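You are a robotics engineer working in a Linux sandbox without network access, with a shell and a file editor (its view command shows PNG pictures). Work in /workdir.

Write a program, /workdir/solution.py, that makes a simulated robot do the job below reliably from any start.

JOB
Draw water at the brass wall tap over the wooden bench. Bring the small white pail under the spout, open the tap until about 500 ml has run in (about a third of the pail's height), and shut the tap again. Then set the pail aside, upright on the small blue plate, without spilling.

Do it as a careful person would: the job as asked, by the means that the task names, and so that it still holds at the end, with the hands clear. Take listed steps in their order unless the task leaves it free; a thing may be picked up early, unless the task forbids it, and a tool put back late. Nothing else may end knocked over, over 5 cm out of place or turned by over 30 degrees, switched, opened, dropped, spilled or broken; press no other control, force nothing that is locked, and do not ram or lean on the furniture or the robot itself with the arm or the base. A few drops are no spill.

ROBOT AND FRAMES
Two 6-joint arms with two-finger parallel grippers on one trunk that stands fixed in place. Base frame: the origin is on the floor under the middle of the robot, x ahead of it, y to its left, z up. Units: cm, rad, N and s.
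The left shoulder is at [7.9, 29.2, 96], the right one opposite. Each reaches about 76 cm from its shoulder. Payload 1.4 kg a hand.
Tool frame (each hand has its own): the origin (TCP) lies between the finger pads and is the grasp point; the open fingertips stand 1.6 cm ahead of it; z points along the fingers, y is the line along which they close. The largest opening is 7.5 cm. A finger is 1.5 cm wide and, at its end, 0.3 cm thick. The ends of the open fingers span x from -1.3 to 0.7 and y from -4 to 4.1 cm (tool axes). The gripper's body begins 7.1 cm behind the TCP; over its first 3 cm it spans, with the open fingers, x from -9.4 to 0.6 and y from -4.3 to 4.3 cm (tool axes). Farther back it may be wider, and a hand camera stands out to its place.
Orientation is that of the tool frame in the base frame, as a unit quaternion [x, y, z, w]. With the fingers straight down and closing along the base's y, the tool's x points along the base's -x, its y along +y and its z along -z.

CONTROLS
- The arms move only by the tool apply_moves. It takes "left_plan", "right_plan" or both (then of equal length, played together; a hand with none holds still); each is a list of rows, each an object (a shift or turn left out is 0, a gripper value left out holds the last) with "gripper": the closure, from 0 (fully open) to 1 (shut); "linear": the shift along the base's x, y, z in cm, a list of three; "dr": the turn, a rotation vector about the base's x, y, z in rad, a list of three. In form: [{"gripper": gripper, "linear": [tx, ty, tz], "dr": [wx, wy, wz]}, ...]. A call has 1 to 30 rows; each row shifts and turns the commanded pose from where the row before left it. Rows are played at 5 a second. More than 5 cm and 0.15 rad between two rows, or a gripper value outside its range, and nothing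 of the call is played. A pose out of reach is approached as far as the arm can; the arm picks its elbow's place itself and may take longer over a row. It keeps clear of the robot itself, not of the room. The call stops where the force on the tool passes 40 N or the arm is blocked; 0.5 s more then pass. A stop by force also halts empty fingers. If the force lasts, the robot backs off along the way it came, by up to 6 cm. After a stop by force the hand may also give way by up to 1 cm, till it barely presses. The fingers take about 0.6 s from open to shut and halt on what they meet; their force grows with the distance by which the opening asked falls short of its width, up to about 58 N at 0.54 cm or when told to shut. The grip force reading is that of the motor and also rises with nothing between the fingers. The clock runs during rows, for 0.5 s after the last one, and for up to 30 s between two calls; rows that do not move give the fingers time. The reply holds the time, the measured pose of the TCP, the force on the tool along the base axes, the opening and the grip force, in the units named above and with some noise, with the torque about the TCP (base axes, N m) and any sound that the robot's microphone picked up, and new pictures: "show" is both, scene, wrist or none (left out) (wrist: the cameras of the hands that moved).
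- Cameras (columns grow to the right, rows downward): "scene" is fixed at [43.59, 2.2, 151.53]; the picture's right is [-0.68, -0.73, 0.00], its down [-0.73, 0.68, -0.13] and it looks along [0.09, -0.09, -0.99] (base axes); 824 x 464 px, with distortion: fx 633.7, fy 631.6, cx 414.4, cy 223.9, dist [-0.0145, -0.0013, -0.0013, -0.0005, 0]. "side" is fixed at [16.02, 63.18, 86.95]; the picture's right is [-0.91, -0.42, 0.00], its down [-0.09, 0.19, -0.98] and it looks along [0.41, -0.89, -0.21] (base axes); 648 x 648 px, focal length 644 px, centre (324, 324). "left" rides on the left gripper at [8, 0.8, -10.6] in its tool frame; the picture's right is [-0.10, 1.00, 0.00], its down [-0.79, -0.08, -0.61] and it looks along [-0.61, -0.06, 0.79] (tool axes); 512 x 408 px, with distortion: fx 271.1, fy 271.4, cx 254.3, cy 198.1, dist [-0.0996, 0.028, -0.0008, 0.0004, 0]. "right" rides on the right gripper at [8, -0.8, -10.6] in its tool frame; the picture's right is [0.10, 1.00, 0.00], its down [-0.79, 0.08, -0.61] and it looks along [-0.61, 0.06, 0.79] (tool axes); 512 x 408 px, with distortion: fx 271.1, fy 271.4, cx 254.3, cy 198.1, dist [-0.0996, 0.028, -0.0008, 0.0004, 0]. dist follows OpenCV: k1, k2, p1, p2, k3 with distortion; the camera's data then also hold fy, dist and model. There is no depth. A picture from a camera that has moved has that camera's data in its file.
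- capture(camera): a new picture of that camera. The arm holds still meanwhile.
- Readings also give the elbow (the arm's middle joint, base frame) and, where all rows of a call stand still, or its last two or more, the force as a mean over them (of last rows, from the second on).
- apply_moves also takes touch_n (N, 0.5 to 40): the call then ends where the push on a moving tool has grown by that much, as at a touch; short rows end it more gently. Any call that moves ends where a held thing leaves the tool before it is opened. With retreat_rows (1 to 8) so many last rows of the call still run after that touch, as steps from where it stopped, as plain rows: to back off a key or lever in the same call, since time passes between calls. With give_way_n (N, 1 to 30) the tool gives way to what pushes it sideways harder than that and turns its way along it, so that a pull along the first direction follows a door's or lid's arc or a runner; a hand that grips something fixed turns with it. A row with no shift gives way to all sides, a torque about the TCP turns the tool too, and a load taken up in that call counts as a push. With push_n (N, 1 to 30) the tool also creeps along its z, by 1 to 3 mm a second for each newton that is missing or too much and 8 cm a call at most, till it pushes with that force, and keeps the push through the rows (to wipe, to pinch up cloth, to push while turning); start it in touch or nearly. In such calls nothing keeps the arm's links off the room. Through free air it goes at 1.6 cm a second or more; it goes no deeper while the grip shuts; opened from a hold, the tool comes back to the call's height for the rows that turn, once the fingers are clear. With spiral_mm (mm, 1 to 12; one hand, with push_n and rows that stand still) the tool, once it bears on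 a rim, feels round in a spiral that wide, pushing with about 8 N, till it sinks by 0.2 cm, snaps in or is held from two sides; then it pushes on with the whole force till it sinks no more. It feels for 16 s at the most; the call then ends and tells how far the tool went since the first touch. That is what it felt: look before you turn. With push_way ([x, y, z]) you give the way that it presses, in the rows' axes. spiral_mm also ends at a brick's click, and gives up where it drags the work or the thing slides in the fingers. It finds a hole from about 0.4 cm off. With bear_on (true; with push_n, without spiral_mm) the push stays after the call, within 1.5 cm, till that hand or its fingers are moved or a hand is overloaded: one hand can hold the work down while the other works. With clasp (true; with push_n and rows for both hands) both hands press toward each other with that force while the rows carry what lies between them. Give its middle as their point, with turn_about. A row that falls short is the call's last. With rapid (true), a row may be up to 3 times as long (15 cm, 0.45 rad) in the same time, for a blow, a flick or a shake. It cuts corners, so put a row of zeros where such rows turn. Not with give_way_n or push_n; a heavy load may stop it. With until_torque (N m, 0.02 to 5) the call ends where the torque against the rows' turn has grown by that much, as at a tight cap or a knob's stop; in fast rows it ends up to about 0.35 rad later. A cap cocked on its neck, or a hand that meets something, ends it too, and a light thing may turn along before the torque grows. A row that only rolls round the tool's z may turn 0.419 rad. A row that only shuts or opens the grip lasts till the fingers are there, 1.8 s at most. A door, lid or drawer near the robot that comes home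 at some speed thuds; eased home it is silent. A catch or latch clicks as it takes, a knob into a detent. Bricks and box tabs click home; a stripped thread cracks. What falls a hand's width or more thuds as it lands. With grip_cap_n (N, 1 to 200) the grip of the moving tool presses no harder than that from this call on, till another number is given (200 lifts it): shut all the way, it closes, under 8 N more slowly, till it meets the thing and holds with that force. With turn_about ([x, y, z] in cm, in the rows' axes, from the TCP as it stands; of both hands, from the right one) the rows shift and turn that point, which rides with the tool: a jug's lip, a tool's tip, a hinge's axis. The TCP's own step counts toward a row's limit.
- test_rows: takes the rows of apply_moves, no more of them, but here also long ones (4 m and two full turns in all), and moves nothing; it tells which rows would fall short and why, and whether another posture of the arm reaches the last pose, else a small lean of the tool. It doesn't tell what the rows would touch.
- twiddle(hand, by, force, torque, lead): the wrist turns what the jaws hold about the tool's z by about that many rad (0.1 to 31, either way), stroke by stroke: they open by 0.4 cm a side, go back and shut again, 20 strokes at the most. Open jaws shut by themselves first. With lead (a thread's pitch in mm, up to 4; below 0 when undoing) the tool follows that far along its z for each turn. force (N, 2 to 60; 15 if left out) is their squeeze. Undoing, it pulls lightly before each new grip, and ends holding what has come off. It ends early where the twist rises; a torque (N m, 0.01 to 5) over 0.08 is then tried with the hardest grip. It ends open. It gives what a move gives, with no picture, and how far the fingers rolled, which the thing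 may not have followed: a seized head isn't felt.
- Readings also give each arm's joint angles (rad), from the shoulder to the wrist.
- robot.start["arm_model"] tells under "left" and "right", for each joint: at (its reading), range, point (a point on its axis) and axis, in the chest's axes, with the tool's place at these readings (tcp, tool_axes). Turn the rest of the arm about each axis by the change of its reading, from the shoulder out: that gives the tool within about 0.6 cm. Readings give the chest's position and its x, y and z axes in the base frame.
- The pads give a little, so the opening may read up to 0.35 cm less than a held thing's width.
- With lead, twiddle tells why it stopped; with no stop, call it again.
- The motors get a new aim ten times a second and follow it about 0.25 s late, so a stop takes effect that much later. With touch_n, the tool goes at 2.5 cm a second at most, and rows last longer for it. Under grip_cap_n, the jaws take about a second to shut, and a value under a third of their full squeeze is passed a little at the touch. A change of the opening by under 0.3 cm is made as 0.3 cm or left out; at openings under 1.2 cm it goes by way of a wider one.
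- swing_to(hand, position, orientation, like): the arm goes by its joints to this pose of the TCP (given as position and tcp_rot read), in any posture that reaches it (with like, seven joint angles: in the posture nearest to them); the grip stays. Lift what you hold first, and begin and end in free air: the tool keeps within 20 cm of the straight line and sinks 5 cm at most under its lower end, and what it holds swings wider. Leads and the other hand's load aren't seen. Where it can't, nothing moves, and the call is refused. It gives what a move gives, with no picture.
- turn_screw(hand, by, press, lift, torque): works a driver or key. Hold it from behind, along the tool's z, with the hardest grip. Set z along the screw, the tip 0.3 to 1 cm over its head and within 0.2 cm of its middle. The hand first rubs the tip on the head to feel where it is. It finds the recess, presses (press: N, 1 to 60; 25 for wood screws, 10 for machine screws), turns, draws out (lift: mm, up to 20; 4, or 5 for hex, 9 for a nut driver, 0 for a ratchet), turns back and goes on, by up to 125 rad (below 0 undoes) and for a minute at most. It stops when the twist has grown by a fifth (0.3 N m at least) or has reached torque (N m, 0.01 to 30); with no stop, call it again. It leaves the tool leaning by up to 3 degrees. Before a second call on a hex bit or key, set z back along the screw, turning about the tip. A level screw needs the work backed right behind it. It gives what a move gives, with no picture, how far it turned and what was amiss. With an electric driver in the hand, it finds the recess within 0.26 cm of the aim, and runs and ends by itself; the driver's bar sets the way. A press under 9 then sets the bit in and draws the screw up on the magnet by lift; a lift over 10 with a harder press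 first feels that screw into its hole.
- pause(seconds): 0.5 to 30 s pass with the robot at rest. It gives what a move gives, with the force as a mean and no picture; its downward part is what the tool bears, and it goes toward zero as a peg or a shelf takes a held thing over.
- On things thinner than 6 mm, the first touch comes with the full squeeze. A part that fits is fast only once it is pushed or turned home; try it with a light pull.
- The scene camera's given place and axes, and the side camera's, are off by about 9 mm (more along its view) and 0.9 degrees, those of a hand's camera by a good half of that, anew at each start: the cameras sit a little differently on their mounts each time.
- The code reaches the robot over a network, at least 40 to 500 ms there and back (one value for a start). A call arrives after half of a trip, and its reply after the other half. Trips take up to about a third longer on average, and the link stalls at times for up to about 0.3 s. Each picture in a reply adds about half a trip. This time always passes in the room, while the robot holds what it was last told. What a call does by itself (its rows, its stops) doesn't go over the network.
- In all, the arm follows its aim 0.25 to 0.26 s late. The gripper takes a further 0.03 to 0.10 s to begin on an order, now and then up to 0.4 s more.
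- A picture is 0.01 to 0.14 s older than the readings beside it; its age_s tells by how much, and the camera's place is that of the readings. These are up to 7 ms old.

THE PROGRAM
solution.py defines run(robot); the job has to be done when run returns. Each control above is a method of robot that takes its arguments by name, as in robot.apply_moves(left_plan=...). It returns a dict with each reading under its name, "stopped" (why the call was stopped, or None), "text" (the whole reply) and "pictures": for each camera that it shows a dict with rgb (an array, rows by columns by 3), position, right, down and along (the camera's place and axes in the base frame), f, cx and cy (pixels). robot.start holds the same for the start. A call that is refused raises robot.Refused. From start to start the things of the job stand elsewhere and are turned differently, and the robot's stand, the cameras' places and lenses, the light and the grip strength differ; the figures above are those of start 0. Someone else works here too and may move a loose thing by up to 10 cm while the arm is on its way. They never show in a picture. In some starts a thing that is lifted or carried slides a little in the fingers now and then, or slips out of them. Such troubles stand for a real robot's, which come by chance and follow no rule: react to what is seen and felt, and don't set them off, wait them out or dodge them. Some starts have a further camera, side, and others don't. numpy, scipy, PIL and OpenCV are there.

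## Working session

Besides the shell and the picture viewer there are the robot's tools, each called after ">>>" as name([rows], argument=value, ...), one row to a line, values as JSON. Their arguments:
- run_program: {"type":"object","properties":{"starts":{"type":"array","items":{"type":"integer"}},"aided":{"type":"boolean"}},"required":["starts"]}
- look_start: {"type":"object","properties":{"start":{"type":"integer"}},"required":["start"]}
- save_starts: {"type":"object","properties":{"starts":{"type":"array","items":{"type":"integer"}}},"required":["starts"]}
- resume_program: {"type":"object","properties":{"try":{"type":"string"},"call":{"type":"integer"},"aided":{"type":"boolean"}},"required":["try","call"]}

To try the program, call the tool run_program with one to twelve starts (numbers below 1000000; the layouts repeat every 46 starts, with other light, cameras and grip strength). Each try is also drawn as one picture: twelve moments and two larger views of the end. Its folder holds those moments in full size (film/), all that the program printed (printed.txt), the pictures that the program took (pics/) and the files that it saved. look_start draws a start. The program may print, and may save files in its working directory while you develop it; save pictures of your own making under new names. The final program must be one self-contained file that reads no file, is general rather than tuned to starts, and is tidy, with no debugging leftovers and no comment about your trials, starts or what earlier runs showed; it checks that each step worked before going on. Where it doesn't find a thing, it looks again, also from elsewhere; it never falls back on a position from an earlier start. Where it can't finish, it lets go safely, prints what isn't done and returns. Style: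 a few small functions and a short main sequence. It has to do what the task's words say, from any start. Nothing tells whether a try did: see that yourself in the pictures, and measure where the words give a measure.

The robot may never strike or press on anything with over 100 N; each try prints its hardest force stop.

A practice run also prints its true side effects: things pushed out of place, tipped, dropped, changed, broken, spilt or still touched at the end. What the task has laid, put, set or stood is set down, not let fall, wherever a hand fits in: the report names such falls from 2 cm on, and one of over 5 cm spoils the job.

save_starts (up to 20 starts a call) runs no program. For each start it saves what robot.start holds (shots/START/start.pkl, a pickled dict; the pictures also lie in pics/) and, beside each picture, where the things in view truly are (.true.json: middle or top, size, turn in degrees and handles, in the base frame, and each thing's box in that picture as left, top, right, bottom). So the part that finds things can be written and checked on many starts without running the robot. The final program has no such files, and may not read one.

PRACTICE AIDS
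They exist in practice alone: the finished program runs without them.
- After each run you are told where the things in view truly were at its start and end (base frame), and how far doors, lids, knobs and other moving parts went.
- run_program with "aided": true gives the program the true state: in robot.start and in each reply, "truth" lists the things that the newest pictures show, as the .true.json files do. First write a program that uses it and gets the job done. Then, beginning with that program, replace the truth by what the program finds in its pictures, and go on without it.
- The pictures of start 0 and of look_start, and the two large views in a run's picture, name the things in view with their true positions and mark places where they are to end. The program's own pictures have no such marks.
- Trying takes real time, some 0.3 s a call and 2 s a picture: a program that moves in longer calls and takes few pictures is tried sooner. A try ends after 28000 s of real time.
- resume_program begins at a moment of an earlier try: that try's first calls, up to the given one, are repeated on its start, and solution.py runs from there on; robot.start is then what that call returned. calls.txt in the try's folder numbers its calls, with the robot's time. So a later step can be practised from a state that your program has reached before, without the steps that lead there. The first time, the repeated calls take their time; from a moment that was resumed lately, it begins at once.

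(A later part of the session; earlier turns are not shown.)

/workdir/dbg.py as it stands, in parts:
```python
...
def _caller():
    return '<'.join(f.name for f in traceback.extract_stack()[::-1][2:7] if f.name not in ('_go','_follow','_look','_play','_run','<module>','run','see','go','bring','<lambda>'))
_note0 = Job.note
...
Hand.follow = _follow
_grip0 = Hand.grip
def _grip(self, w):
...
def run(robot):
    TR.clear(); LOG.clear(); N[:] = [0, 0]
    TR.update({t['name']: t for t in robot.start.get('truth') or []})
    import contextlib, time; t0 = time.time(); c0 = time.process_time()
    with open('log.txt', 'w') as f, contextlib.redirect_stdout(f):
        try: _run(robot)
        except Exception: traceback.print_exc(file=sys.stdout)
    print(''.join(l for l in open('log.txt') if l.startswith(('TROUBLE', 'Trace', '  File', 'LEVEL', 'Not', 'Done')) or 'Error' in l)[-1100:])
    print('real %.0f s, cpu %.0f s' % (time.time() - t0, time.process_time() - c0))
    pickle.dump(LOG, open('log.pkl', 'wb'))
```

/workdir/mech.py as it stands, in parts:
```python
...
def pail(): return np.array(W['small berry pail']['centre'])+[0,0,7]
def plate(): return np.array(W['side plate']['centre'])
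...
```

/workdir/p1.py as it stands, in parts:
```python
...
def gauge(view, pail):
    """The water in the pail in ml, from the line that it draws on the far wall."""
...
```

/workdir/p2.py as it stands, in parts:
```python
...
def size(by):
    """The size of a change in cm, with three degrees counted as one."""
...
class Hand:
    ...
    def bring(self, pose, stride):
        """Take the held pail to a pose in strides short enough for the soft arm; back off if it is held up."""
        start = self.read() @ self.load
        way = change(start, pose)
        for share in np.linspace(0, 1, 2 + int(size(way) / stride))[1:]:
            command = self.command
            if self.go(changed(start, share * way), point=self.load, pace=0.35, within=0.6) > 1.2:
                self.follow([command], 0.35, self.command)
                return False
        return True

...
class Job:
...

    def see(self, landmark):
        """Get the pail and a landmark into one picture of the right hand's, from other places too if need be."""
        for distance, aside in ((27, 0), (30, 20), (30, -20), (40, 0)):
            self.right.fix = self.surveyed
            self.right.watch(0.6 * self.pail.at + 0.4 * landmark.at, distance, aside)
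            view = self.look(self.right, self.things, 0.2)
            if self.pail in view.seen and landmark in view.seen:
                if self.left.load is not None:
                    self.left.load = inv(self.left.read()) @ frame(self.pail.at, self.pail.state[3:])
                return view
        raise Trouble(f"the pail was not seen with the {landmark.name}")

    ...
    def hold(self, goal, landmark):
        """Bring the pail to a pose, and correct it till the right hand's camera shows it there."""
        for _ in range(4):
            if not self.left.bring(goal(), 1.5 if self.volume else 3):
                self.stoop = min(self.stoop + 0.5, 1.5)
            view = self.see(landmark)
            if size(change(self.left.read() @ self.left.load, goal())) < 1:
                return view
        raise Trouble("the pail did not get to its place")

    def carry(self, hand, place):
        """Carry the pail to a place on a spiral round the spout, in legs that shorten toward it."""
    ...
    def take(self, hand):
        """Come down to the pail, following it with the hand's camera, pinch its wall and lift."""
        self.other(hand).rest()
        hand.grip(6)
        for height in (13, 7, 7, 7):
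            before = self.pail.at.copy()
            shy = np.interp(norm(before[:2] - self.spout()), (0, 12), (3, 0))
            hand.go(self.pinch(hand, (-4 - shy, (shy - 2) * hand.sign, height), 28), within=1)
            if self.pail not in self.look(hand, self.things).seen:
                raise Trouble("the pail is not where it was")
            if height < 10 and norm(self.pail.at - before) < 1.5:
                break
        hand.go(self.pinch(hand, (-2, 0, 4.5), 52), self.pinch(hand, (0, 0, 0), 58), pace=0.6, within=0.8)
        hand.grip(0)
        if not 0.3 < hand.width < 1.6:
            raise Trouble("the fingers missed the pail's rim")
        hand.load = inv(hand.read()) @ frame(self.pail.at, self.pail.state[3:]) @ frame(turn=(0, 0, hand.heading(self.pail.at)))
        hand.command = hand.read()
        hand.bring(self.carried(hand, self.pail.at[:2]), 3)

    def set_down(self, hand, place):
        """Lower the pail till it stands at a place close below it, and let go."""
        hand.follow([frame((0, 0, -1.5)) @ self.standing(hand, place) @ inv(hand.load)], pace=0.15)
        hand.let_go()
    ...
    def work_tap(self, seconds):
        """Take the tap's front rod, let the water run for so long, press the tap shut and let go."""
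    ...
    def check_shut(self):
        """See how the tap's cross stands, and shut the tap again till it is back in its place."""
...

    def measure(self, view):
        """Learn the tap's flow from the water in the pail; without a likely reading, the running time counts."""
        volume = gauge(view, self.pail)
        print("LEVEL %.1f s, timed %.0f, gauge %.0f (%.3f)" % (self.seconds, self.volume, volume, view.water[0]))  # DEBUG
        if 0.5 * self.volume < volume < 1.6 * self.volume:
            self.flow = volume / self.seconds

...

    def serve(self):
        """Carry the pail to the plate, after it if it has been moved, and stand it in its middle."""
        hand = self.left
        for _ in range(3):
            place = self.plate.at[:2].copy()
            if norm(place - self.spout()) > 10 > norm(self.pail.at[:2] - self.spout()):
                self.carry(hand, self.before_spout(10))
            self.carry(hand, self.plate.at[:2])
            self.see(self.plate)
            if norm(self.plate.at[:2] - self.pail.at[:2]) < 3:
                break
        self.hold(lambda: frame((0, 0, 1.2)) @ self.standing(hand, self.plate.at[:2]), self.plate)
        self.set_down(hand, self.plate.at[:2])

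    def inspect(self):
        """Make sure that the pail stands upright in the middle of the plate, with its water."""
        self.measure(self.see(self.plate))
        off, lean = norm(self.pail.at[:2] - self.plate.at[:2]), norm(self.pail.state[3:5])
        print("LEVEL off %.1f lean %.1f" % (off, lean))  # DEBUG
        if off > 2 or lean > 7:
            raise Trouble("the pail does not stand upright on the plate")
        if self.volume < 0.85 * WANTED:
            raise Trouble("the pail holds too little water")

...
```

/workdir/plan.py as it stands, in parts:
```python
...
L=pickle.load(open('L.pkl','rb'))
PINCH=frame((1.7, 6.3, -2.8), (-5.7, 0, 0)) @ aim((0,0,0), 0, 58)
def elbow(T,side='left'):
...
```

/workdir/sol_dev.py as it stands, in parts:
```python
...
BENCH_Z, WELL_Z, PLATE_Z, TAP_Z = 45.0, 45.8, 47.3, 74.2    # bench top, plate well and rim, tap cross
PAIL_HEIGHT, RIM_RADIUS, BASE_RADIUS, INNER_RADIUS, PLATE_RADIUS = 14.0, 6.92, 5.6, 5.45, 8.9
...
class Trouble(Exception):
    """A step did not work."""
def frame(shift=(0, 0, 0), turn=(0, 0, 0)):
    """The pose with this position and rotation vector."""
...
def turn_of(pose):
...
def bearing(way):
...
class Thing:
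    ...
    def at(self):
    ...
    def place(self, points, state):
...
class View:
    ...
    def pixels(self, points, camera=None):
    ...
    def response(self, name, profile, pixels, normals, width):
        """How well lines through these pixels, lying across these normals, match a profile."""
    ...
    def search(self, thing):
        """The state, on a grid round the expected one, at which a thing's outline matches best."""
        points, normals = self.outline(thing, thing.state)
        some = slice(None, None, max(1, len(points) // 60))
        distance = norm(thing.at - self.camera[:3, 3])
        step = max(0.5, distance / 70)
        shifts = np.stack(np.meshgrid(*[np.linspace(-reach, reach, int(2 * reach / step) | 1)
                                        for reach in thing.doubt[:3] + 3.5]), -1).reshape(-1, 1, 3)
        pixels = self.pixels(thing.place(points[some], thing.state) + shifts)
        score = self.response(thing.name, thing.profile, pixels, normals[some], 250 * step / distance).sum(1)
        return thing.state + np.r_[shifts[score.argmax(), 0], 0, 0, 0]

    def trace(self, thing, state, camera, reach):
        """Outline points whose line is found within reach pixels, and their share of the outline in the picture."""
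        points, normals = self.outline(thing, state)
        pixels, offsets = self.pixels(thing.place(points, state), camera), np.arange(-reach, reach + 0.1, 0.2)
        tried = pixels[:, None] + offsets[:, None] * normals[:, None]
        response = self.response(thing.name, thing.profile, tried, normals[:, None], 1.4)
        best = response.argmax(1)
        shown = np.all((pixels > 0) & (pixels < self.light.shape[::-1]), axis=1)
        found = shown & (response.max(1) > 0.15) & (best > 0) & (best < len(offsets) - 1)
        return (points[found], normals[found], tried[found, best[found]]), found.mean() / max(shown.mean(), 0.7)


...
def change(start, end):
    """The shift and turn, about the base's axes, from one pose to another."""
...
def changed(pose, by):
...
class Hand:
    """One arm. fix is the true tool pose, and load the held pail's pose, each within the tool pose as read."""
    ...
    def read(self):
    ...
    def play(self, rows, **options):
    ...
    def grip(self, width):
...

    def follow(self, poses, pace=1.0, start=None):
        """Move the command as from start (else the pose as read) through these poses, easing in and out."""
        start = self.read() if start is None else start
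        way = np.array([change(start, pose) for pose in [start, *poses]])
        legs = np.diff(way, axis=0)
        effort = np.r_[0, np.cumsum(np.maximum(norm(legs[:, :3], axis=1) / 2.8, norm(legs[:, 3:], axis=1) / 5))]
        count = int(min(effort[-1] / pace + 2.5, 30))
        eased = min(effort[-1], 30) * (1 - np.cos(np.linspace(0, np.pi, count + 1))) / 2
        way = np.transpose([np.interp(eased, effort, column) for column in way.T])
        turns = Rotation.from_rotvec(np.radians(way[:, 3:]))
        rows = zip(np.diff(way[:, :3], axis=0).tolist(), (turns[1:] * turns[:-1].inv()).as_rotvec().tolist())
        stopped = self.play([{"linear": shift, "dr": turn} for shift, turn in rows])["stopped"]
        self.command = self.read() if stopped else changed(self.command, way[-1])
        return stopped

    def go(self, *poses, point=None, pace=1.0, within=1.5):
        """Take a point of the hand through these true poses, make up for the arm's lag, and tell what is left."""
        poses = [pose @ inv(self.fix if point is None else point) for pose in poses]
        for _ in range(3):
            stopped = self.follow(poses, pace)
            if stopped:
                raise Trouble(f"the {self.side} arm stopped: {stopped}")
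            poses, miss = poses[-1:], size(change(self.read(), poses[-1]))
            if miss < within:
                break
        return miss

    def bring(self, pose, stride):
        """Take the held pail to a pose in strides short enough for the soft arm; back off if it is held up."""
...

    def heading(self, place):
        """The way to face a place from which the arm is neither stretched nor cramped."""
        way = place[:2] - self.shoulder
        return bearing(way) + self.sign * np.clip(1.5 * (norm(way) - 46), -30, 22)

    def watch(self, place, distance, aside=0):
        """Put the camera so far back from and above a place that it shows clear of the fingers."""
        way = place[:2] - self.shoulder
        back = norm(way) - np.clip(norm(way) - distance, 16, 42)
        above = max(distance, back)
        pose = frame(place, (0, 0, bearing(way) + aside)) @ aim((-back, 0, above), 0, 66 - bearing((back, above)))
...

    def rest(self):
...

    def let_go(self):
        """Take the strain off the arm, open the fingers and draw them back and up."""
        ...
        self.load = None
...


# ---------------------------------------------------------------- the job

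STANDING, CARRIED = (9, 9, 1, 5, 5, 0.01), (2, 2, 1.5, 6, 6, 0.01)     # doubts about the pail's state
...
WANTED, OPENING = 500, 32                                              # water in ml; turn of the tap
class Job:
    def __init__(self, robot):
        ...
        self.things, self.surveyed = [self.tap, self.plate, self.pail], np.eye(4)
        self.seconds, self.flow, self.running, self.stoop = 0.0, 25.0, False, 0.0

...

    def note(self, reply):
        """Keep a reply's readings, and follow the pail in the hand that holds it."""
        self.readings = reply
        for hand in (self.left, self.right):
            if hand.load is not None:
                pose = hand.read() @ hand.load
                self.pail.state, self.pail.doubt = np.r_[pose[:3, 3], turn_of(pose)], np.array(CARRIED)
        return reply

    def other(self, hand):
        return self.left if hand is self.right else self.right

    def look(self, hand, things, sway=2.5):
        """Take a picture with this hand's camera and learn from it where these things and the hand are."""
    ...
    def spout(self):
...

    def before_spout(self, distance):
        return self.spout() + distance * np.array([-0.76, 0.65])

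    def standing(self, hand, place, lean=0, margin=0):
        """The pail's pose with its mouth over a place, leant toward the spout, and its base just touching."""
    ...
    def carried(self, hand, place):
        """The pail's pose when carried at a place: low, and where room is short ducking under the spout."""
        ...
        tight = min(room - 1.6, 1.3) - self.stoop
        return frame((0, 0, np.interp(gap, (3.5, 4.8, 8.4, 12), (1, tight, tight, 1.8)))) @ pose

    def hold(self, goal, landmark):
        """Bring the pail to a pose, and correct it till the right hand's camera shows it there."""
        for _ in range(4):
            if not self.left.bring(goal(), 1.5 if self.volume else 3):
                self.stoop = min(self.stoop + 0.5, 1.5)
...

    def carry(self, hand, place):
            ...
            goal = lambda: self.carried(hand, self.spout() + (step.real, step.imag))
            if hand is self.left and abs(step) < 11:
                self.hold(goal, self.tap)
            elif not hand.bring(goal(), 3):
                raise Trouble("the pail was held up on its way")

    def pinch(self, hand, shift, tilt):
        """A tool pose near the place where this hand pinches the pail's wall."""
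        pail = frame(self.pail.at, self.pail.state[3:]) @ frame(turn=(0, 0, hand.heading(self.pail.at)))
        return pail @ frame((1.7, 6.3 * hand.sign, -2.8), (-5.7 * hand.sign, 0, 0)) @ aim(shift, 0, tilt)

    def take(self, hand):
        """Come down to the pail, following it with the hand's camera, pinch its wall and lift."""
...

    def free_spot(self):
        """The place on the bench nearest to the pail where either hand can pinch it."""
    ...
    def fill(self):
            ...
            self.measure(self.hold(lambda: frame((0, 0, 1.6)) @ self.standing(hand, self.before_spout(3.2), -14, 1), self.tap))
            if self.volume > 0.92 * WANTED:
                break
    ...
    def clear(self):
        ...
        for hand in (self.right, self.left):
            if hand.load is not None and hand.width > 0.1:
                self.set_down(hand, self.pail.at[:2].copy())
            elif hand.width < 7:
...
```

```bash
cd /workdir && python - <<'EOF'
s = open('p1.py').read()
old = s[s.index("        shifts = np.stack(np.meshgrid("):s.index("    def trace(")]
new = '''        shifts = np.stack(np.meshgrid(*[np.linspace(-reach, reach, int(2 * reach / step) | 1)
                                        for reach in thing.doubt[:3] + 3.5]), -1).reshape(-1, 1, 3)
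        placed, width = thing.place(points[some], thing.state), 250 * step / distance
        score = np.concatenate([self.response(thing.name, thing.profile, self.pixels(placed + batch), normals[some], width).sum(1)
                                for batch in np.array_split(shifts, 1 + len(shifts) // 4000)])
        return thing.state + np.r_[shifts[score.argmax(), 0], 0, 0, 0]

'''
s = s.replace(old, new)
open('p1.py', 'w').write(s)

s = open('p2.py').read()
# follow: park the command inside the friction band
old = s[s.index("    def follow(self"):s.index("    def go(self")]
new = '''    def follow(self, poses, pace=1.0, start=None, spare=0.0):
        """Move the command as from start (else the pose as read) through these poses, easing in and out.

        The command overshoots by the share spare of its lead and comes back, within the joints' friction:
        a laden arm that comes to rest too far behind its command counts as blocked.
        """
        start = self.read() if start is None else start
        way = np.array([change(start, pose) for pose in [start, *poses]])
        legs = np.diff(way, axis=0)
        effort = np.r_[0, np.cumsum(np.maximum(norm(legs[:, :3], axis=1) / 2.8, norm(legs[:, 3:], axis=1) / 5))]
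        share = (1 - np.cos(np.linspace(0, np.pi, int(min(effort[-1] / pace + 3.5, 29))))) / 2
        way = np.transpose([np.interp(min(effort[-1], 28) * share, effort, column) for column in way.T])
        if spare:
            way = np.r_[way, way[-1:], way[-1:]] + np.outer(np.r_[share, 0.5, 0], spare * change(self.read(), self.command))
        turns = Rotation.from_rotvec(np.radians(way[:, 3:]))
        rows = zip(np.diff(way[:, :3], axis=0).tolist(), (turns[1:] * turns[:-1].inv()).as_rotvec().tolist())
        stopped = self.play([{"linear": shift, "dr": turn} for shift, turn in rows])["stopped"]
        self.command = self.read() if stopped else changed(self.command, way[-1])
        return stopped

'''
s = s.replace(old, new)
s = s.replace("stopped = self.follow(poses, pace)\n", "stopped = self.follow(poses, pace, spare=0 if point is None else 0.18)\n")
old = s[s.index("    def heading(self"):s.index("    def watch(self")]
s = s.replace(old, '''    def heading(self, place):
        """The way to face a place so that the arm is neither stretched nor cramped, and the hand misses the spout."""
        way = place[:2] - self.shoulder
        easy = bearing(way) + self.sign * np.clip(1.5 * (norm(way) - 46), -30, 22)
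        return np.interp(norm(place[:2] - self.job.spout()), (10, 20), (max(easy, -8), easy))

''')
old = s[s.index("    def let_go(self"):s.index("# ---------------------------------------------------------------- the job")]
s = s.replace(old, '''    def relax(self):
        self.follow([self.read()], 0.2, self.command)

    def let_go(self):
        """Open the fingers and draw them back and up."""
        self.load = None
        self.grip(4.5)
        self.go(frame((0, 0, 4)) @ self.read() @ self.fix @ frame((0, 0, -6)), pace=0.5)
        self.grip(7.5)


''')
s = s.replace("self.seconds, self.flow, self.running, self.stoop = 0.0, 25.0, False, 0.0", "self.seconds, self.flow, self.running, self.stoop, self.regrips = 0.0, 24.0, False, 0.0, 2")
old = s[s.index("    def note(self"):s.index("    def other(self")]
s = s.replace(old, '''    def note(self, reply):
        """Keep a reply's readings, and follow the held pail: as its curved wall slides out, the fingers close up."""
        widths = self.left.width, self.right.width
        self.readings = reply
        for hand, width in zip((self.left, self.right), widths):
            if hand.load is not None:
                hand.load = hand.load @ frame((0, 0, 4 * (hand.width - width)))
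                pose = hand.read() @ hand.load
                self.pail.state, self.pail.doubt = np.r_[pose[:3, 3], turn_of(pose)], np.array(CARRIED)
        return reply

''')
s = s.replace("(1, tight, tight, 1.8)", "(1, tight, tight, 2.5)")
s = s.replace('''            if hand is self.left and abs(step) < 11:
                self.hold(goal, self.tap)
            elif not hand.bring(goal(), 3):
''', '''            if hand is self.left and abs(step) < 11:
                self.hold(goal, self.tap)
            elif hand.width < 0.45 and self.regrips and self.on_bench():
                self.regrips -= 1
                raise Trouble("the pail has slid too far in the fingers")
            elif not hand.bring(goal(), 3):
''')
s = s.replace('''    def before_spout(self, distance):''', '''    def on_bench(self):
        """Whether the pail, if it stands, stands clear of the plate."""
        return norm(self.pail.at[:2] - self.plate.at[:2]) > PLATE_RADIUS + BASE_RADIUS + 1

    def before_spout(self, distance):''')
old = s[s.index("    def take(self"):s.index("    def free_spot(self")]
s = s.replace(old, '''    def approach(self, hand):
        """Come down over the pail, following it with the hand's camera till it keeps its place."""
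        self.other(hand).rest()
        hand.grip(6)
        for height in (13, 7, 7, 7):
            if self.on_bench():
                self.pail.state[2:], self.pail.doubt[2:5] = (BENCH_Z + PAIL_HEIGHT, 0, 0, 0), (0.3, 1, 1)
            before = self.pail.at.copy()
            shy = np.interp(norm(before[:2] - self.spout()), (0, 12), (3, 0))
            hand.go(self.pinch(hand, (-4 - shy, (shy - 2) * hand.sign, height), 28), within=1)
            if self.pail not in self.look(hand, self.things).seen:
                break
            if height < 10 and norm(self.pail.at - before) < 1.5:
                return
        raise Trouble("the pail is not where it was")

    def take(self, hand):
        """Pinch the pail's wall and lift it; the fingers' gap tells if the rim lies too deep or too shallow in them."""
        self.approach(hand)
        hand.go(self.pinch(hand, (-2, 0, 4.1), 52), self.pinch(hand, (0, 0, 0), 58), pace=0.6, within=0.8)
        for tries_left in (2, 1, 0):
            hand.relax()
            hand.grip(0)
            if 0.72 < hand.width < 1.6 or hand.width < 0.1 or not tries_left:
                break
            rise = frame((0, 0, 0.8 * np.sign(hand.width - 1)))
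            hand.grip(5)
            hand.go(rise @ hand.read() @ hand.fix, pace=0.4, within=0.35)
        if not 0.4 < hand.width < 1.6:
            raise Trouble("the fingers missed the pail's rim")
        hand.load = inv(hand.read()) @ frame(self.pail.at, self.pail.state[3:]) @ frame(turn=(0, 0, hand.heading(self.pail.at)))
        if self.volume:
            outward = frame(turn=(0, 0, bearing(self.pail.at[:2] - hand.shoulder)))[:3, :3]
            sag = np.r_[outward @ (3, 0, 5), outward @ (0, -8, 0)] * self.volume / WANTED
            hand.follow([changed(hand.read(), sag)], 0.35)
        hand.bring(self.carried(hand, self.pail.at[:2]), 3)

    def set_down(self, hand, place):
        """Lower the pail, if it is still held, till it stands at a place close below it, and take the hand away."""
        if hand.width > 0.1:
            hand.follow([frame((0, 0, -1.5)) @ self.standing(hand, place) @ inv(hand.load)], pace=0.15)
            hand.relax()
        self.pail.state, self.pail.doubt = np.r_[self.standing(hand, place)[:3, 3], 0, 0, 0], np.array(STANDING)
        hand.let_go()
        hand.rest()

''')
s = s.replace("frame((1.7, 6.3 * hand.sign, -2.8)", "frame((1.7, 6.3 * hand.sign, -2.4)")
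s = s.replace("if self.volume > 0.92 * WANTED:", "if self.volume > 0.94 * WANTED:")
s = s.replace('''            if hand.load is not None and hand.width > 0.1:
                self.set_down''', '''            if hand.load is not None:
                self.set_down''')
s = s.replace("    for _ in range(4):\n        try:", "    for _ in range(6):\n        try:")
open('p2.py', 'w').write(s)

d = open('dbg.py').read()
d = d.replace("_grip0 = Hand.grip", '''_bring0 = Hand.bring
def _bring(self, *a):
    ok = _bring0(self, *a)
    if not ok: print('LEVEL held up', N[0], _caller()[:20])
    return ok
Hand.bring = _bring
_grip0 = Hand.grip''').replace("'bring','<lambda>'", "'bring','_bring','<lambda>'")
d = d.replace("print('real %.0f s, cpu %.0f s' % (time.time() - t0, time.process_time() - c0))", "import resource; print('real %.0f s, cpu %.0f s, %d MB' % (time.time() - t0, time.process_time() - c0, resource.getrusage(0).ru_maxrss / 1024))")
open('dbg.py', 'w').write(d)
EOF
sed -i 's/6.3, -2.8/6.3, -2.4/' plan.py; cat p1.py p2.py > sol_dev.py; python plan.py | cut -c1-110
```

```text
0 [69.1  0. ] plate d4.7 dir134 legs 5 6 2 min el 1.04 min clr 5.3 leans [7, 10, 7, 0, 0, 14, 0, 0, 0]
1 [59.1  0. ] plate d24.2 dir118 legs 7 6 8 min el 1.59 min clr 5.0 leans [4, 0, 0, 0, 0, 14, 0, 0, 0, 0, 4, 0
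2 [59.1 -5. ] plate d15.1 dir140 legs 6 6 6 min el 1.52 min clr 5.0 leans [14, 20, 12, 6, 0, 14, 0, 6, 12, 20,
3 [69.1  0. ] plate d20.5 dir168 legs 6 6 8 min el 0.97 min clr 5.0 leans [7, 10, 8, 0, 0, 14, 0, 0, 8, 10, 7,
4 [69.1  0. ] plate d9.7 dir126 legs 5 6 4 min el 1.00 min clr 5.1 leans [7, 10, 10, 10, 0, 14, 0, 10, 10, 8, 
5 [64.1  0. ] plate d5.4 dir143 legs 6 6 2 min el 1.37 min clr 5.2 leans [8, 10, 4, 0, 0, 14, 0, 0, 0]
6 [64.1  5. ] plate d13.6 dir150 legs 6 6 6 min el 1.44 min clr 5.0 leans [12, 20, 20, 8, 0, 14, 0, 8, 20, 20,
7 [59.1  5. ] plate d17.4 dir-166 legs 4 6 9 min el 1.67 min clr 5.4 leans [10, 14, 12, 6, 0, 14, 0, 6, 12, 14
8 [64.1  5. ] plate d18.2 dir126 legs 7 6 7 min el 1.42 min clr 5.5 leans [12, 14, 10, 6, 0, 14, 0, 6, 10, 14,
9 [64.1  5. ] plate d17.8 dir140 legs 7 6 7 min el 1.42 min clr 5.5 leans [14, 10, 8, 4, 0, 14, 0, 4, 8, 10, 1
10 [64.1  0. ] plate d10.1 dir150 legs 6 6 5 min el 1.31 min clr 4.8 leans [8, 12, 14, 14, 0, 14, 0, 14, 14, 1
11 [64.1  0. ] plate d15.8 dir-169 legs 4 6 8 min el 1.36 min clr 5.1 leans [12, 18, 16, 10, 0, 14, 0, 10, 16,
12 [64.1  5. ] plate d24.6 dir131 legs 6 6 8 min el 1.42 min clr 5.0 leans [4, 0, 0, 0, 0, 14, 0, 0, 0, 0, 4, 
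14 [64.1  5. ] plate d9.8 dir160 legs 7 6 5 min el 1.44 min clr 4.8 leans [10, 16, 16, 14, 0, 14, 0, 12, 16, 1
16 [69.1  5. ] plate d18.3 dir167 legs 6 6 7 min el 1.14 min clr 5.6 leans [11, 14, 10, 6, 0, 14, 0, 6, 10, 14
17 [59.1  5. ] plate d23.2 dir143 legs 8 6 8 min el 1.67 min clr 5.0 leans [4, 6, 0, 0, 0, 14, 0, 0, 0, 6, 4, 
18 [64.1  5. ] plate d6.8 dir163 legs 7 6 3 min el 1.48 min clr 5.1 leans [10, 14, 12, 10, 0, 14, 0, 6, 6, 0]
19 [69.1  0. ] plate d20.6 dir134 legs 5 6 7 min el 0.97 min clr 5.0 leans [5, 8, 6, 0, 0, 14, 0, 0, 6, 8, 5, 
20 [59.1  0. ] plate d14.4 dir141 legs 6 6 6 min el 1.60 min clr 5.0 leans [12, 20, 20, 6, 0, 14, 0, 6, 20, 20
21 [69.1  0. ] plate d25.0 dir140 legs 5 6 8 min el 0.97 min clr 5.0 leans [4, 0, 0, 0, 0, 14, 0, 0, 0, 0, 4, 
23 [64.1  0. ] plate d15.3 dir150 legs 6 6 6 min el 1.34 min clr 5.0 leans [14, 20, 18, 6, 0, 14, 0, 6, 18, 20
24 [64.1  0. ] plate d6.5 dir148 legs 6 6 3 min el 1.39 min clr 5.1 leans [8, 10, 6, 4, 0, 14, 0, 4, 4, 0]
26 [64.1 -5. ] plate d19.1 dir153 legs 6 6 7 min el 1.19 min clr 5.4 leans [9, 11, 8, 4, 0, 14, 0, 4, 8, 11, 9
27 [64.1  0. ] plate d18.7 dir150 legs 6 6 7 min el 1.33 min clr 5.5 leans [10, 12, 8, 4, 0, 14, 0, 4, 8, 12, 
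28 [64.1  0. ] plate d13.0 dir172 legs 6 6 7 min el 1.31 min clr 4.8 leans [14, 20, 20, 14, 0, 14, 0, 14, 20, 
29 [59.1  0. ] plate d7.9 dir-167 legs 7 6 5 min el 1.57 min clr 4.5 leans [14, 20, 20, 14, 0, 14, 0, 8, 16, 1
30 [59.1 -5. ] plate d14.9 dir176 legs 4 6 7 min el 1.47 min clr 5.0 leans [14, 20, 18, 10, 0, 14, 0, 10, 18, 
31 [64.1  5. ] plate d10.5 dir136 legs 6 6 5 min el 1.41 min clr 4.4 leans [2, 10, 14, 16, 0, 14, 0, 16, 14, 1
32 [59.1  0. ] plate d10.2 dir144 legs 6 6 5 min el 1.60 min clr 4.8 leans [2, 10, 14, 14, 0, 14, 0, 14, 14, 1
33 [64.1 -5. ] plate d10.6 dir140 legs 5 6 5 min el 1.14 min clr 4.9 leans [1, 9, 13, 13, 0, 14, 0, 13, 13, 9,
34 [64.1 -5. ] plate d12.1 dir159 legs 4 6 6 min el 1.14 min clr 4.9 leans [12, 13, 13, 13, 0, 14, 0, 13, 13, 
35 [64.1  0. ] plate d27.8 dir137 legs 6 6 8 min el 1.32 min clr 5.0 leans [0, 0, 0, 0, 0, 14, 0, 0, 0, 0, 0, 
36 [59.1  0. ] plate d7.7 dir-153 legs 7 6 6 min el 1.58 min clr 3.2 leans [14, 20, 20, 14, 0, 14, 0, 6, 14, 1
37 [64.1 -5. ] plate d17.5 dir136 legs 5 6 7 min el 1.19 min clr 5.5 leans [13, 11, 8, 4, 0, 14, 0, 4, 8, 11, 
38 [59.1  0. ] plate d14.3 dir141 legs 7 6 6 min el 1.60 min clr 5.0 leans [12, 20, 20, 6, 0, 14, 0, 6, 20, 20
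39 [64.1  0. ] plate d21.4 dir144 legs 6 6 7 min el 1.32 min clr 5.0 leans [6, 8, 6, 0, 0, 14, 0, 0, 6, 8, 6, 
41 [69.1  0. ] plate d14.4 dir137 legs 5 6 6 min el 1.05 min clr 5.1 leans [10, 10, 10, 6, 0, 14, 0, 6, 10, 10
42 [64.1  5. ] plate d14.0 dir115 legs 7 6 7 min el 1.44 min clr 5.0 leans [14, 20, 20, 10, 0, 14, 0, 10, 20, 
43 [64.1  0. ] plate d17.2 dir139 legs 6 6 7 min el 1.33 min clr 5.5 leans [14, 12, 8, 4, 0, 14, 0, 4, 8, 12, 
44 [69.1  5. ] plate d14.4 dir141 legs 6 6 6 min el 1.19 min clr 5.1 leans [13, 14, 14, 6, 0, 14, 0, 6, 14, 14
45 [59.1  0. ] plate d13.6 dir-162 legs 4 6 8 min el 1.62 min clr 5.0 leans [14, 20, 18, 12, 0, 14, 0, 12, 18,
```

```bash
cd /workdir && python - <<'EOF'
s = open('p2.py').read()
s = s.replace('''        for share in np.linspace(0, 1, 2 + int(size(way) / stride))[1:]:
            command = self.command
''', '''        for share in np.linspace(0, 1, 2 + int(size(way) / stride))[1:]:
            if self.width < 0.1:
                raise Trouble("the pail slipped out of the fingers")
            command = self.command
''')
s = s.replace('''        hand.go(self.pinch(hand, (-2, 0, 4.1), 52), self.pinch(hand, (0, 0, 0), 58), pace=0.6, within=0.8)
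        for tries_left in (2, 1, 0):
            hand.relax()
            hand.grip(0)
''', '''        hand.command = hand.read()
        if hand.go(self.pinch(hand, (-2, 0, 4.1), 52), self.pinch(hand, (0, 0, 0), 58), pace=0.6, within=0.7) > 0.7:
            hand.relax()
        for tries_left in (2, 1, 0):
            hand.grip(0)
''')
s = s.replace('''        """Lower the pail, if it is still held, till it stands at a place close below it, and take the hand away."""
        if hand.width > 0.1:
            hand.follow([frame((0, 0, -1.5)) @ self.standing(hand, place) @ inv(hand.load)], pace=0.15)
            hand.relax()
''', '''        """Lower the pail till it stands at a place close below it, and take the hand away."""
        hand.follow([frame((0, 0, -1.5)) @ self.standing(hand, place) @ inv(hand.load)], pace=0.15)
        hand.relax()
''')
s = s.replace('''    def see(self, landmark):''', '''    def see(self, landmark, skip=0):''')
s = s.replace('''((27, 0), (30, 20), (30, -20), (40, 0)):''', '''((27, 0), (30, 20), (30, -20), (40, 0))[skip:]:''')
s = s.replace('''            view = self.see(landmark)
            if size(change(self.left.read() @ self.left.load, goal())) < 1:
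                return view
''', '''            self.see(landmark)
            if size(change(self.left.read() @ self.left.load, goal())) < 1:
                return
''')
old = s[s.index("    def measure(self"):s.index("    def serve(self")]
s = s.replace(old, '''    def measure(self, landmark):
        """Learn the tap's flow from the water line, by a reading that the time or another reading bears out."""
        amounts = [self.volume]
        for skip in range(3):
            view = self.see(landmark, skip)
            amount = gauge(view, self.pail)
            print("LEVEL %.1f s, timed %.0f, gauge %.0f (%.3f)" % (self.seconds, self.volume, amount, view.water[0]))  # DEBUG
            if any(abs(amount - other) < 0.15 * other for other in amounts):
                self.flow = amount / self.seconds
                return
            amounts.append(amount)
        print("The water line is unclear; going by the time that the tap ran.")

    def fill(self):
        """Hold the pail under the spout, leant clear of the right hand, and draw in goes, measuring after each."""
        hand = self.left
        under = lambda: frame((0, 0, 1.6)) @ self.standing(hand, self.before_spout(3.2), -14, 1)
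        if norm(self.pail.at[:2] - self.spout()) > 10:
            self.carry(hand, self.before_spout(10))
        self.carry(hand, self.before_spout(3.5))
        self.hold(under, self.tap)
        for _ in range(4):
            if self.volume < 0.94 * WANTED:
                self.work_tap(min(WANTED - self.volume, 280) / self.flow)
                self.check_shut()
                self.hold(under, self.tap)
                self.measure(self.tap)
        self.hold(lambda: self.carried(hand, self.before_spout(3.5)), self.tap)

''')
s = s.replace("self.measure(self.see(self.plate))", "self.measure(self.plate)")
open('p2.py', 'w').write(s)
EOF
cat p1.py p2.py dbg.py > solution.py && python -c "import solution"
```

```text
(no output)
```

>>> run_program(starts=[4,41,3,36,5,18,24,10,14,31,33,16], aided=true)

```text
start 4: the program ran to its end; ended at 407 s after 212 calls; force stops 0; side effects: none; picture: runs/037_start4/film.png
truly, at the start (base frame, cm): small berry pail middle [58.1, -20.8, 52.0], turned -117.0 degrees; side plate middle [58.5, 7.9, 46.2], turned -180.0 degrees; shower flow control middle [68.9, -22.5, 104.0], turned to 0.0 degrees (shut 0.0, open 90.0); tap head middle [69.1, 0.0, 73.5], turned to 0.0 degrees (shut 0.0, open 85.0)
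truly, at the end (base frame, cm): small berry pail middle [59.6, 5.8, 52.7], turned -56.0 degrees; side plate middle [59.4, 5.9, 46.2], turned -168.0 degrees; shower flow control middle [68.9, -22.5, 104.0], turned to 0.0 degrees (shut 0.0, open 90.0)
truly, parts that move: shower flow control turns from 0 (shut) to 90 (open) degrees: 0 at the start, 0 to 0 on the way, 0 at the end; tap head turns from 0 (shut) to 85 (open) degrees: 0 at the start, 0 to 31.1 on the way, -0 at the end
LEVEL head 3.0
LEVEL 11.7 s, timed 281, gauge 225 (0.085)
LEVEL 11.7 s, timed 281, gauge 266 (0.074)
LEVEL head 2.8
LEVEL 22.4 s, timed 509, gauge 468 (0.064)
LEVEL head 2.6
LEVEL 25.7 s, timed 537, gauge 585 (0.064)
TROUBLE 300.0 the left arm stopped: stopped in row 7 (left hand): the arm was blocked; the commanded pose is now the measured one
LEVEL 25.7 s, timed 585, gauge 585 (0.086)
LEVEL off 0.2 lean 2.2
Done: about 585 ml drawn, the tap shut, the pail on the plate.

real 517 s, cpu 25 s, 158 MB

start 41: the program ran to its end; ended at 437 s after 245 calls; force stops 2, the hardest at 42 N; side effects: none; picture: runs/037_start41/film.png
truly, at the start (base frame, cm): small berry pail middle [54.5, -32.8, 52.0], turned 49.0 degrees; side plate middle [53.7, 9.9, 46.2], turned -32.0 degrees; shower flow control middle [68.9, -22.5, 104.0], turned to 0.0 degrees (shut 0.0, open 90.0); tap head middle [69.1, 0.0, 73.5], turned to 0.0 degrees (shut 0.0, open 85.0)
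truly, at the end (base frame, cm): small berry pail middle [64.1, 2.1, 53.0], turned 121.0 degrees; side plate middle [53.9, 9.6, 47.2], turned -31.0 degrees; shower flow control middle [68.9, -22.5, 104.0], turned to 0.0 degrees (shut 0.0, open 90.0); shower heat control middle [68.9, -47.5, 104.0], turned to 0.0 degrees (shut 0.0, open 180.0)
truly, parts that move: shower flow control turns from 0 (shut) to 90 (open) degrees: 0 at the start, 0 to 0 on the way, 0 at the end; tap head turns from 0 (shut) to 85 (open) degrees: 0 at the start, 0 to 31.7 on the way, -0 at the end; shower heat control turns from 0 (shut) to 180 (open) degrees: 0 at the start, 0 to 0 on the way, 0 at the end
LEVEL head -2.0
LEVEL 12.1 s, timed 290, gauge 308 (0.096)
TROUBLE 229.8 the tap was not seen between the fingers
LEVEL head -2.0
TROUBLE 280.0 the left arm stopped: stopped in row 10 (left hand): the force on the tool passed its limit at 42 N (the readings are from after the stop); the commanded pose is now the measured one
TROUBLE 320.0 the fingers missed the pail's rim
TROUBLE 357.7 the fingers missed the pail's rim
TROUBLE 397.5 the fingers missed the pail's rim
TROUBLE 427.3 the left arm stopped: stopped in row 8 (left hand): the force on the tool passed its limit at 40 N (the readings are from after the stop); the commanded pose is now the measured one
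Not done

real 545 s, cpu 30 s, 149 MB

start 3: the program ran to its end; ended at 480 s after 221 calls; force stops 0; side effects: none; picture: runs/037_start3/film.png
truly, at the start (base frame, cm): small berry pail middle [44.9, -15.1, 52.0], turned -76.0 degrees; side plate middle [44.1, 4.1, 46.2], turned 177.0 degrees; tap head middle [69.1, 0.0, 73.5], turned to 0.0 degrees (shut 0.0, open 85.0)
truly, at the end (base frame, cm): small berry pail middle [44.4, 3.3, 52.7], turned -102.0 degrees; side plate middle [44.4, 3.6, 46.2], turned 177.0 degrees
truly, parts that move: tap head turns from 0 (shut) to 85 (open) degrees: 0 at the start, 0 to 31.3 on the way, -0 at the end; shower flow control turns from 0 (shut) to 90 (open) degrees: 0 at the start, 0 to 0 on the way, 0 at the end
LEVEL head 0.8
LEVEL 12.3 s, timed 295, gauge 308 (0.085)
LEVEL head -1.4
TROUBLE 272.9 the left arm stopped: stopped in row 5 (left hand): the arm was blocked; the commanded pose is now the measured one
TROUBLE 334.4 the left arm stopped: stopped in row 5 (left hand): the arm was blocked; the commanded pose is now the measured one
LEVEL 20.6 s, timed 515, gauge 490 (0.101)
LEVEL off 0.2 lean 2.9
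Done: about 490 ml drawn, the tap shut, the pail on the plate.

real 560 s, cpu 26 s, 155 MB

start 36: the program ran to its end; ended at 354 s after 200 calls; force stops 0; side effects: none; picture: runs/037_start36/film.png
truly, at the start (base frame, cm): small berry pail middle [34.9, -33.6, 52.0], turned 14.0 degrees; side plate middle [47.3, -3.5, 46.2], turned -50.0 degrees; shower flow control middle [58.9, -22.5, 104.0], turned to 0.0 degrees (shut 0.0, open 90.0); tap head middle [59.1, 0.0, 73.5], turned to 0.0 degrees (shut 0.0, open 85.0)
truly, at the end (base frame, cm): small berry pail middle [47.7, -4.1, 52.7], turned 85.0 degrees; side plate middle [47.6, -3.9, 46.2], turned -51.0 degrees; shower flow control middle [58.9, -22.5, 104.0], turned to 0.0 degrees (shut 0.0, open 90.0); tap head middle [59.1, 0.0, 73.5], turned to -0.0 degrees (shut 0.0, open 85.0)
truly, parts that move: shower flow control turns from 0 (shut) to 90 (open) degrees: 0 at the start, 0 to 0 on the way, 0 at the end; tap head turns from 0 (shut) to 85 (open) degrees: 0 at the start, 0 to 31.1 on the way, -0 at the end
LEVEL head 2.6
LEVEL 11.9 s, timed 286, gauge 302 (0.084)
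LEVEL head 1.7
LEVEL 20.0 s, timed 508, gauge 446 (0.091)
LEVEL head 2.8
LEVEL 23.0 s, timed 513, gauge 557 (0.086)
LEVEL 23.0 s, timed 557, gauge 523 (0.116)
LEVEL off 0.6 lean 1.1
Done: about 523 ml drawn, the tap shut, the pail on the plate.

real 438 s, cpu 29 s, 158 MB

start 5: the program ran to its end; ended at 248 s after 139 calls; force stops 0; side effects: none; picture: runs/037_start5/film.png
truly, at the start (base frame, cm): small berry pail middle [39.8, -26.3, 52.0], turned -58.0 degrees; side plate middle [54.9, 3.2, 46.2], turned 131.0 degrees; shower flow control middle [63.9, -22.5, 104.0], turned to 0.0 degrees (shut 0.0, open 90.0); tap head middle [64.1, 0.0, 73.5], turned to 0.0 degrees (shut 0.0, open 85.0)
truly, at the end (base frame, cm): small berry pail middle [55.5, 2.7, 52.7], turned -12.0 degrees; side plate middle [55.4, 2.8, 46.2], turned 130.0 degrees; shower flow control middle [63.9, -22.5, 104.0], turned to 0.0 degrees (shut 0.0, open 90.0)
truly, parts that move: shower flow control turns from 0 (shut) to 90 (open) degrees: 0 at the start, 0 to 0 on the way, 0 at the end; tap head turns from 0 (shut) to 85 (open) degrees: 0 at the start, 0 to 31 on the way, 0 at the end
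LEVEL head 3.5
LEVEL 12.0 s, timed 288, gauge 302 (0.083)
LEVEL head 2.5
LEVEL 20.1 s, timed 506, gauge 473 (0.084)
LEVEL 20.1 s, timed 473, gauge 435 (0.113)
LEVEL off 0.8 lean 1.0
Done: about 435 ml drawn, the tap shut, the pail on the plate.

real 323 s, cpu 18 s, 155 MB

start 18: the program ran to its end; ended at 336 s after 189 calls; force stops 0; side effects: none; picture: runs/037_start18/film.png
truly, at the start (base frame, cm): small berry pail middle [45.8, -17.2, 52.0], turned 113.0 degrees; side plate middle [52.7, 7.0, 46.2], turned 0.0 degrees; shower flow control middle [63.9, -17.5, 104.0], turned to 0.0 degrees (shut 0.0, open 90.0); tap head middle [64.1, 5.0, 73.5], turned to 0.0 degrees (shut 0.0, open 85.0)
truly, at the end (base frame, cm): small berry pail middle [53.6, 5.8, 52.9], turned 175.0 degrees; side plate middle [53.4, 5.8, 46.2], turned 5.0 degrees; shower flow control middle [63.9, -17.5, 104.0], turned to 0.0 degrees (shut 0.0, open 90.0); shower heat control middle [63.9, -42.5, 104.0], turned to 0.0 degrees (shut 0.0, open 180.0); tap head middle [64.1, 5.0, 73.5], turned to -0.0 degrees (shut 0.0, open 85.0)
truly, parts that move: shower flow control turns from 0 (shut) to 90 (open) degrees: 0 at the start, 0 to 0 on the way, 0 at the end; tap head turns from 0 (shut) to 85 (open) degrees: 0 at the start, 0 to 31.2 on the way, -0 at the end; shower heat control turns from 0 (shut) to 180 (open) degrees: 0 at the start, 0 to 0 on the way, 0 at the end
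LEVEL head 2.4
LEVEL 12.1 s, timed 290, gauge 313 (0.080)
LEVEL head 3.3
LEVEL 19.6 s, timed 507, gauge 462 (0.063)
LEVEL head -3.2
LEVEL 22.7 s, timed 536, gauge 562 (0.047)
LEVEL held up 171 hold<carry<serve
LEVEL 22.7 s, timed 562, gauge 506 (0.105)
LEVEL off 0.7 lean 4.1
Done: about 506 ml drawn, the tap shut, the pail on the plate.

real 442 s, cpu 24 s, 154 MB

start 24: the program ran to its end; ended at 389 s after 181 calls; force stops 1, the hardest at 40 N; side effects: none; picture: runs/037_start24/film.png
truly, at the start (base frame, cm): small berry pail middle [53.0, -22.4, 52.0], turned 91.0 degrees; side plate middle [53.7, 3.4, 46.2], turned -139.0 degrees; shower flow control middle [63.9, -22.5, 104.0], turned to 0.0 degrees (shut 0.0, open 90.0); tap head middle [64.1, 0.0, 73.5], turned to 0.0 degrees (shut 0.0, open 85.0)
truly, at the end (base frame, cm): small berry pail middle [55.0, 1.8, 52.7], turned 158.0 degrees; side plate middle [55.0, 1.7, 46.2], turned -128.0 degrees; shower flow control middle [63.9, -22.5, 104.0], turned to 0.0 degrees (shut 0.0, open 90.0)
truly, parts that move: shower flow control turns from 0 (shut) to 90 (open) degrees: 0 at the start, 0 to 0 on the way, 0 at the end; tap head turns from 0 (shut) to 85 (open) degrees: 0 at the start, 0 to 31.8 on the way, -0 at the end; shower heat control turns from 0 (shut) to 180 (open) degrees: 0 at the start, 0 to 0 on the way, 0 at the end
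LEVEL head 3.1
LEVEL 12.4 s, timed 298, gauge 302 (0.087)
TROUBLE 245.1 the tap was not seen between the fingers
TROUBLE 270.0 the pail is not where it was
LEVEL head 2.5
LEVEL 21.2 s, timed 517, gauge 518 (0.089)
LEVEL off 0.4 lean 1.2
Done: about 518 ml drawn, the tap shut, the pail on the plate.

real 492 s, cpu 23 s, 151 MB

start 10: the program ran to its end; ended at 426 s after 231 calls; force stops 1, the hardest at 40 N; side effects: none; picture: runs/037_start10/film.png
truly, at the start (base frame, cm): small berry pail middle [53.1, -33.3, 52.0], turned 32.0 degrees; side plate middle [50.4, 5.0, 46.2], turned 101.0 degrees; shower flow control middle [63.9, -22.5, 104.0], turned to 0.0 degrees (shut 0.0, open 90.0); tap head middle [64.1, 0.0, 73.5], turned to 0.0 degrees (shut 0.0, open 85.0)
truly, at the end (base frame, cm): small berry pail middle [53.5, 3.1, 52.7], turned 130.0 degrees; side plate middle [53.7, 3.0, 46.2], turned 127.0 degrees; shower flow control middle [63.9, -22.5, 104.0], turned to 0.0 degrees (shut 0.0, open 90.0)
truly, parts that move: shower flow control turns from 0 (shut) to 90 (open) degrees: 0 at the start, 0 to 0 on the way, 0 at the end; tap head turns from 0 (shut) to 85 (open) degrees: 0 at the start, 0 to 30.7 on the way, -0 at the end
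LEVEL head -0.6
LEVEL 12.2 s, timed 293, gauge 334 (0.082)
LEVEL head -1.8
LEVEL 17.9 s, timed 490, gauge 424 (0.094)
LEVEL head -6.3
LEVEL 21.0 s, timed 498, gauge 473 (0.086)
LEVEL held up 175 hold<carry<serve
TROUBLE 327.7 the left arm stopped: stopped in row 4 (left hand): the force on the tool passed its limit at 40 N (the readings are from after the stop); the commanded pose is now the measured one
LEVEL 21.0 s, timed 473, gauge 462 (0.095)
LEVEL off 1.0 lean 1.5
Done: about 462 ml drawn, the tap shut, the pail on the plate.

real 530 s, cpu 25 s, 157 MB

start 14: the program ran to its end; ended at 485 s after 286 calls; force stops 0; side effects: none; picture: runs/037_start14/film.png
truly, at the start (base frame, cm): small berry pail middle [44.6, -20.7, 52.0], turned 62.0 degrees; side plate middle [50.0, 8.4, 46.2], turned -168.0 degrees; shower flow control middle [63.9, -17.5, 104.0], turned to 0.0 degrees (shut 0.0, open 90.0); tap head middle [64.1, 5.0, 73.5], turned to 0.0 degrees (shut 0.0, open 85.0); shower heat control middle [63.9, -42.5, 104.0], turned to 0.0 degrees (shut 0.0, open 180.0)
truly, at the end (base frame, cm): small berry pail middle [52.1, 6.9, 52.7], turned 112.0 degrees; side plate middle [52.0, 6.9, 46.2], turned -153.0 degrees; shower flow control middle [63.9, -17.5, 104.0], turned to 0.0 degrees (shut 0.0, open 90.0); shower heat control middle [63.9, -42.5, 104.0], turned to 0.0 degrees (shut 0.0, open 180.0)
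truly, parts that move: shower flow control turns from 0 (shut) to 90 (open) degrees: 0 at the start, 0 to 0 on the way, 0 at the end; tap head turns from 0 (shut) to 85 (open) degrees: 0 at the start, 0 to 28.8 on the way, -0 at the end; shower heat control turns from 0 (shut) to 180 (open) degrees: 0 at the start, 0 to 0 on the way, 0 at the end
LEVEL head 3.1
LEVEL 12.0 s, timed 288, gauge 323 (0.109)
LEVEL head 5.0
LEVEL head 2.7
LEVEL 18.9 s, timed 509, gauge 484 (0.081)
LEVEL 18.9 s, timed 484, gauge 419 (0.132)
LEVEL off 0.3 lean 1.0
TROUBLE 300.9 the pail holds too little water
LEVEL head 2.7
LEVEL 23.0 s, timed 510, gauge 490 (0.090)
LEVEL 23.0 s, timed 490, gauge 512 (0.142)
LEVEL off 0.2 lean 1.0
Done: about 512 ml drawn, the tap shut, the pail on the plate.

real 608 s, cpu 35 s, 156 MB

start 31: the program ran to its end; ended at 320 s after 187 calls; force stops 0; side effects: none; picture: runs/037_start31/film.png
truly, at the start (base frame, cm): small berry pail middle [53.9, -11.4, 52.0], turned 137.0 degrees; side plate middle [51.7, 12.3, 46.2], turned -91.0 degrees; shower flow control middle [63.9, -17.5, 104.0], turned to 0.0 degrees (shut 0.0, open 90.0); tap head middle [64.1, 5.0, 73.5], turned to 0.0 degrees (shut 0.0, open 85.0)
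truly, at the end (base frame, cm): small berry pail middle [52.1, 11.6, 52.7], turned -179.0 degrees; side plate middle [52.1, 11.6, 46.2], turned -89.0 degrees; shower flow control middle [63.9, -17.5, 104.0], turned to 0.0 degrees (shut 0.0, open 90.0)
truly, parts that move: shower flow control turns from 0 (shut) to 90 (open) degrees: 0 at the start, 0 to 0 on the way, 0 at the end; tap head turns from 0 (shut) to 85 (open) degrees: 0 at the start, 0 to 30.7 on the way, -0 at the end
LEVEL head 5.3
LEVEL head 2.3
LEVEL 12.0 s, timed 288, gauge 334 (0.069)
LEVEL 12.0 s, timed 288, gauge 297 (0.085)
LEVEL head 2.6
LEVEL 20.3 s, timed 503, gauge 484 (0.060)
LEVEL 20.3 s, timed 484, gauge 457 (0.120)
LEVEL off 0.8 lean 2.4
Done: about 457 ml drawn, the tap shut, the pail on the plate.

real 407 s, cpu 22 s, 159 MB

start 33: the program ran to its end; ended at 382 s after 194 calls; force stops 0; side effects: none; picture: runs/037_start33/film.png
truly, at the start (base frame, cm): small berry pail middle [45.4, -39.5, 52.0], turned 101.0 degrees; side plate middle [51.1, 1.8, 46.2], turned 75.0 degrees; shower flow control middle [63.9, -27.5, 104.0], turned to 0.0 degrees (shut 0.0, open 90.0); tap head middle [64.1, -5.0, 73.5], turned to 0.0 degrees (shut 0.0, open 85.0)
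truly, at the end (base frame, cm): small berry pail middle [60.7, -6.1, 53.5], turned 135.0 degrees; side plate middle [51.1, 1.8, 46.2], turned 75.0 degrees; shower flow control middle [63.9, -27.5, 104.0], turned to 0.0 degrees (shut 0.0, open 90.0); tap head middle [64.1, -5.0, 73.5], turned to 0.0 degrees (shut 0.0, open 85.0); shower heat control middle [63.9, -52.5, 104.0], turned to 0.0 degrees (shut 0.0, open 180.0)
truly, parts that move: shower flow control turns from 0 (shut) to 90 (open) degrees: 0 at the start, 0 to 0 on the way, 0 at the end; tap head turns from 0 (shut) to 85 (open) degrees: 0 at the start, 0 to 0 on the way, 0 at the end; shower heat control turns from 0 (shut) to 180 (open) degrees: 0 at the start, 0 to 0 on the way, 0 at the end
TROUBLE 33.1 the pail has slid too far in the fingers
TROUBLE 207.4 the pail did not get to its place
TROUBLE 254.5 the pail is not where it was
TROUBLE 294.0 the pail is not where it was
TROUBLE 333.8 the pail is not where it was
TROUBLE 373.1 the pail is not where it was
Not done

real 576 s, cpu 59 s, 163 MB

start 16: the program ran to its end; ended at 445 s after 243 calls; force stops 0; side effects: none; picture: runs/037_start16/film.png
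truly, at the start (base frame, cm): small berry pail middle [60.9, -20.0, 52.0], turned -158.0 degrees; side plate middle [46.3, 9.0, 46.2], turned 106.0 degrees; shower flow control middle [68.9, -17.5, 104.0], turned to 0.0 degrees (shut 0.0, open 90.0); tap head middle [69.1, 5.0, 73.5], turned to 0.0 degrees (shut 0.0, open 85.0); shower heat control middle [68.9, -42.5, 104.0], turned to 0.0 degrees (shut 0.0, open 180.0)
truly, at the end (base frame, cm): small berry pail middle [46.7, 8.3, 52.7], turned -116.0 degrees; side plate middle [46.4, 8.4, 46.2], turned 110.0 degrees; shower flow control middle [68.9, -17.5, 104.0], turned to 0.0 degrees (shut 0.0, open 90.0); shower heat control middle [68.9, -42.5, 104.0], turned to 0.0 degrees (shut 0.0, open 180.0)
truly, parts that move: shower flow control turns from 0 (shut) to 90 (open) degrees: 0 at the start, 0 to 0 on the way, 0 at the end; tap head turns from 0 (shut) to 85 (open) degrees: 0 at the start, 0 to 30.9 on the way, -0 at the end; shower heat control turns from 0 (shut) to 180 (open) degrees: 0 at the start, 0 to 0 on the way, 0 at the end
LEVEL head 1.2
LEVEL 11.2 s, timed 269, gauge 334 (0.076)
LEVEL 11.2 s, timed 269, gauge 287 (0.094)
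LEVEL head 0.9
LEVEL 19.7 s, timed 504, gauge 468 (0.084)
LEVEL head -0.0
TROUBLE 285.2 the left arm stopped: stopped in row 6 (left hand): the arm was blocked; the commanded pose is now the measured one
LEVEL 22.8 s, timed 542, gauge 540 (0.116)
LEVEL off 0.6 lean 2.5
Done: about 540 ml drawn, the tap shut, the pail on the plate.

real 562 s, cpu 26 s, 156 MB
```

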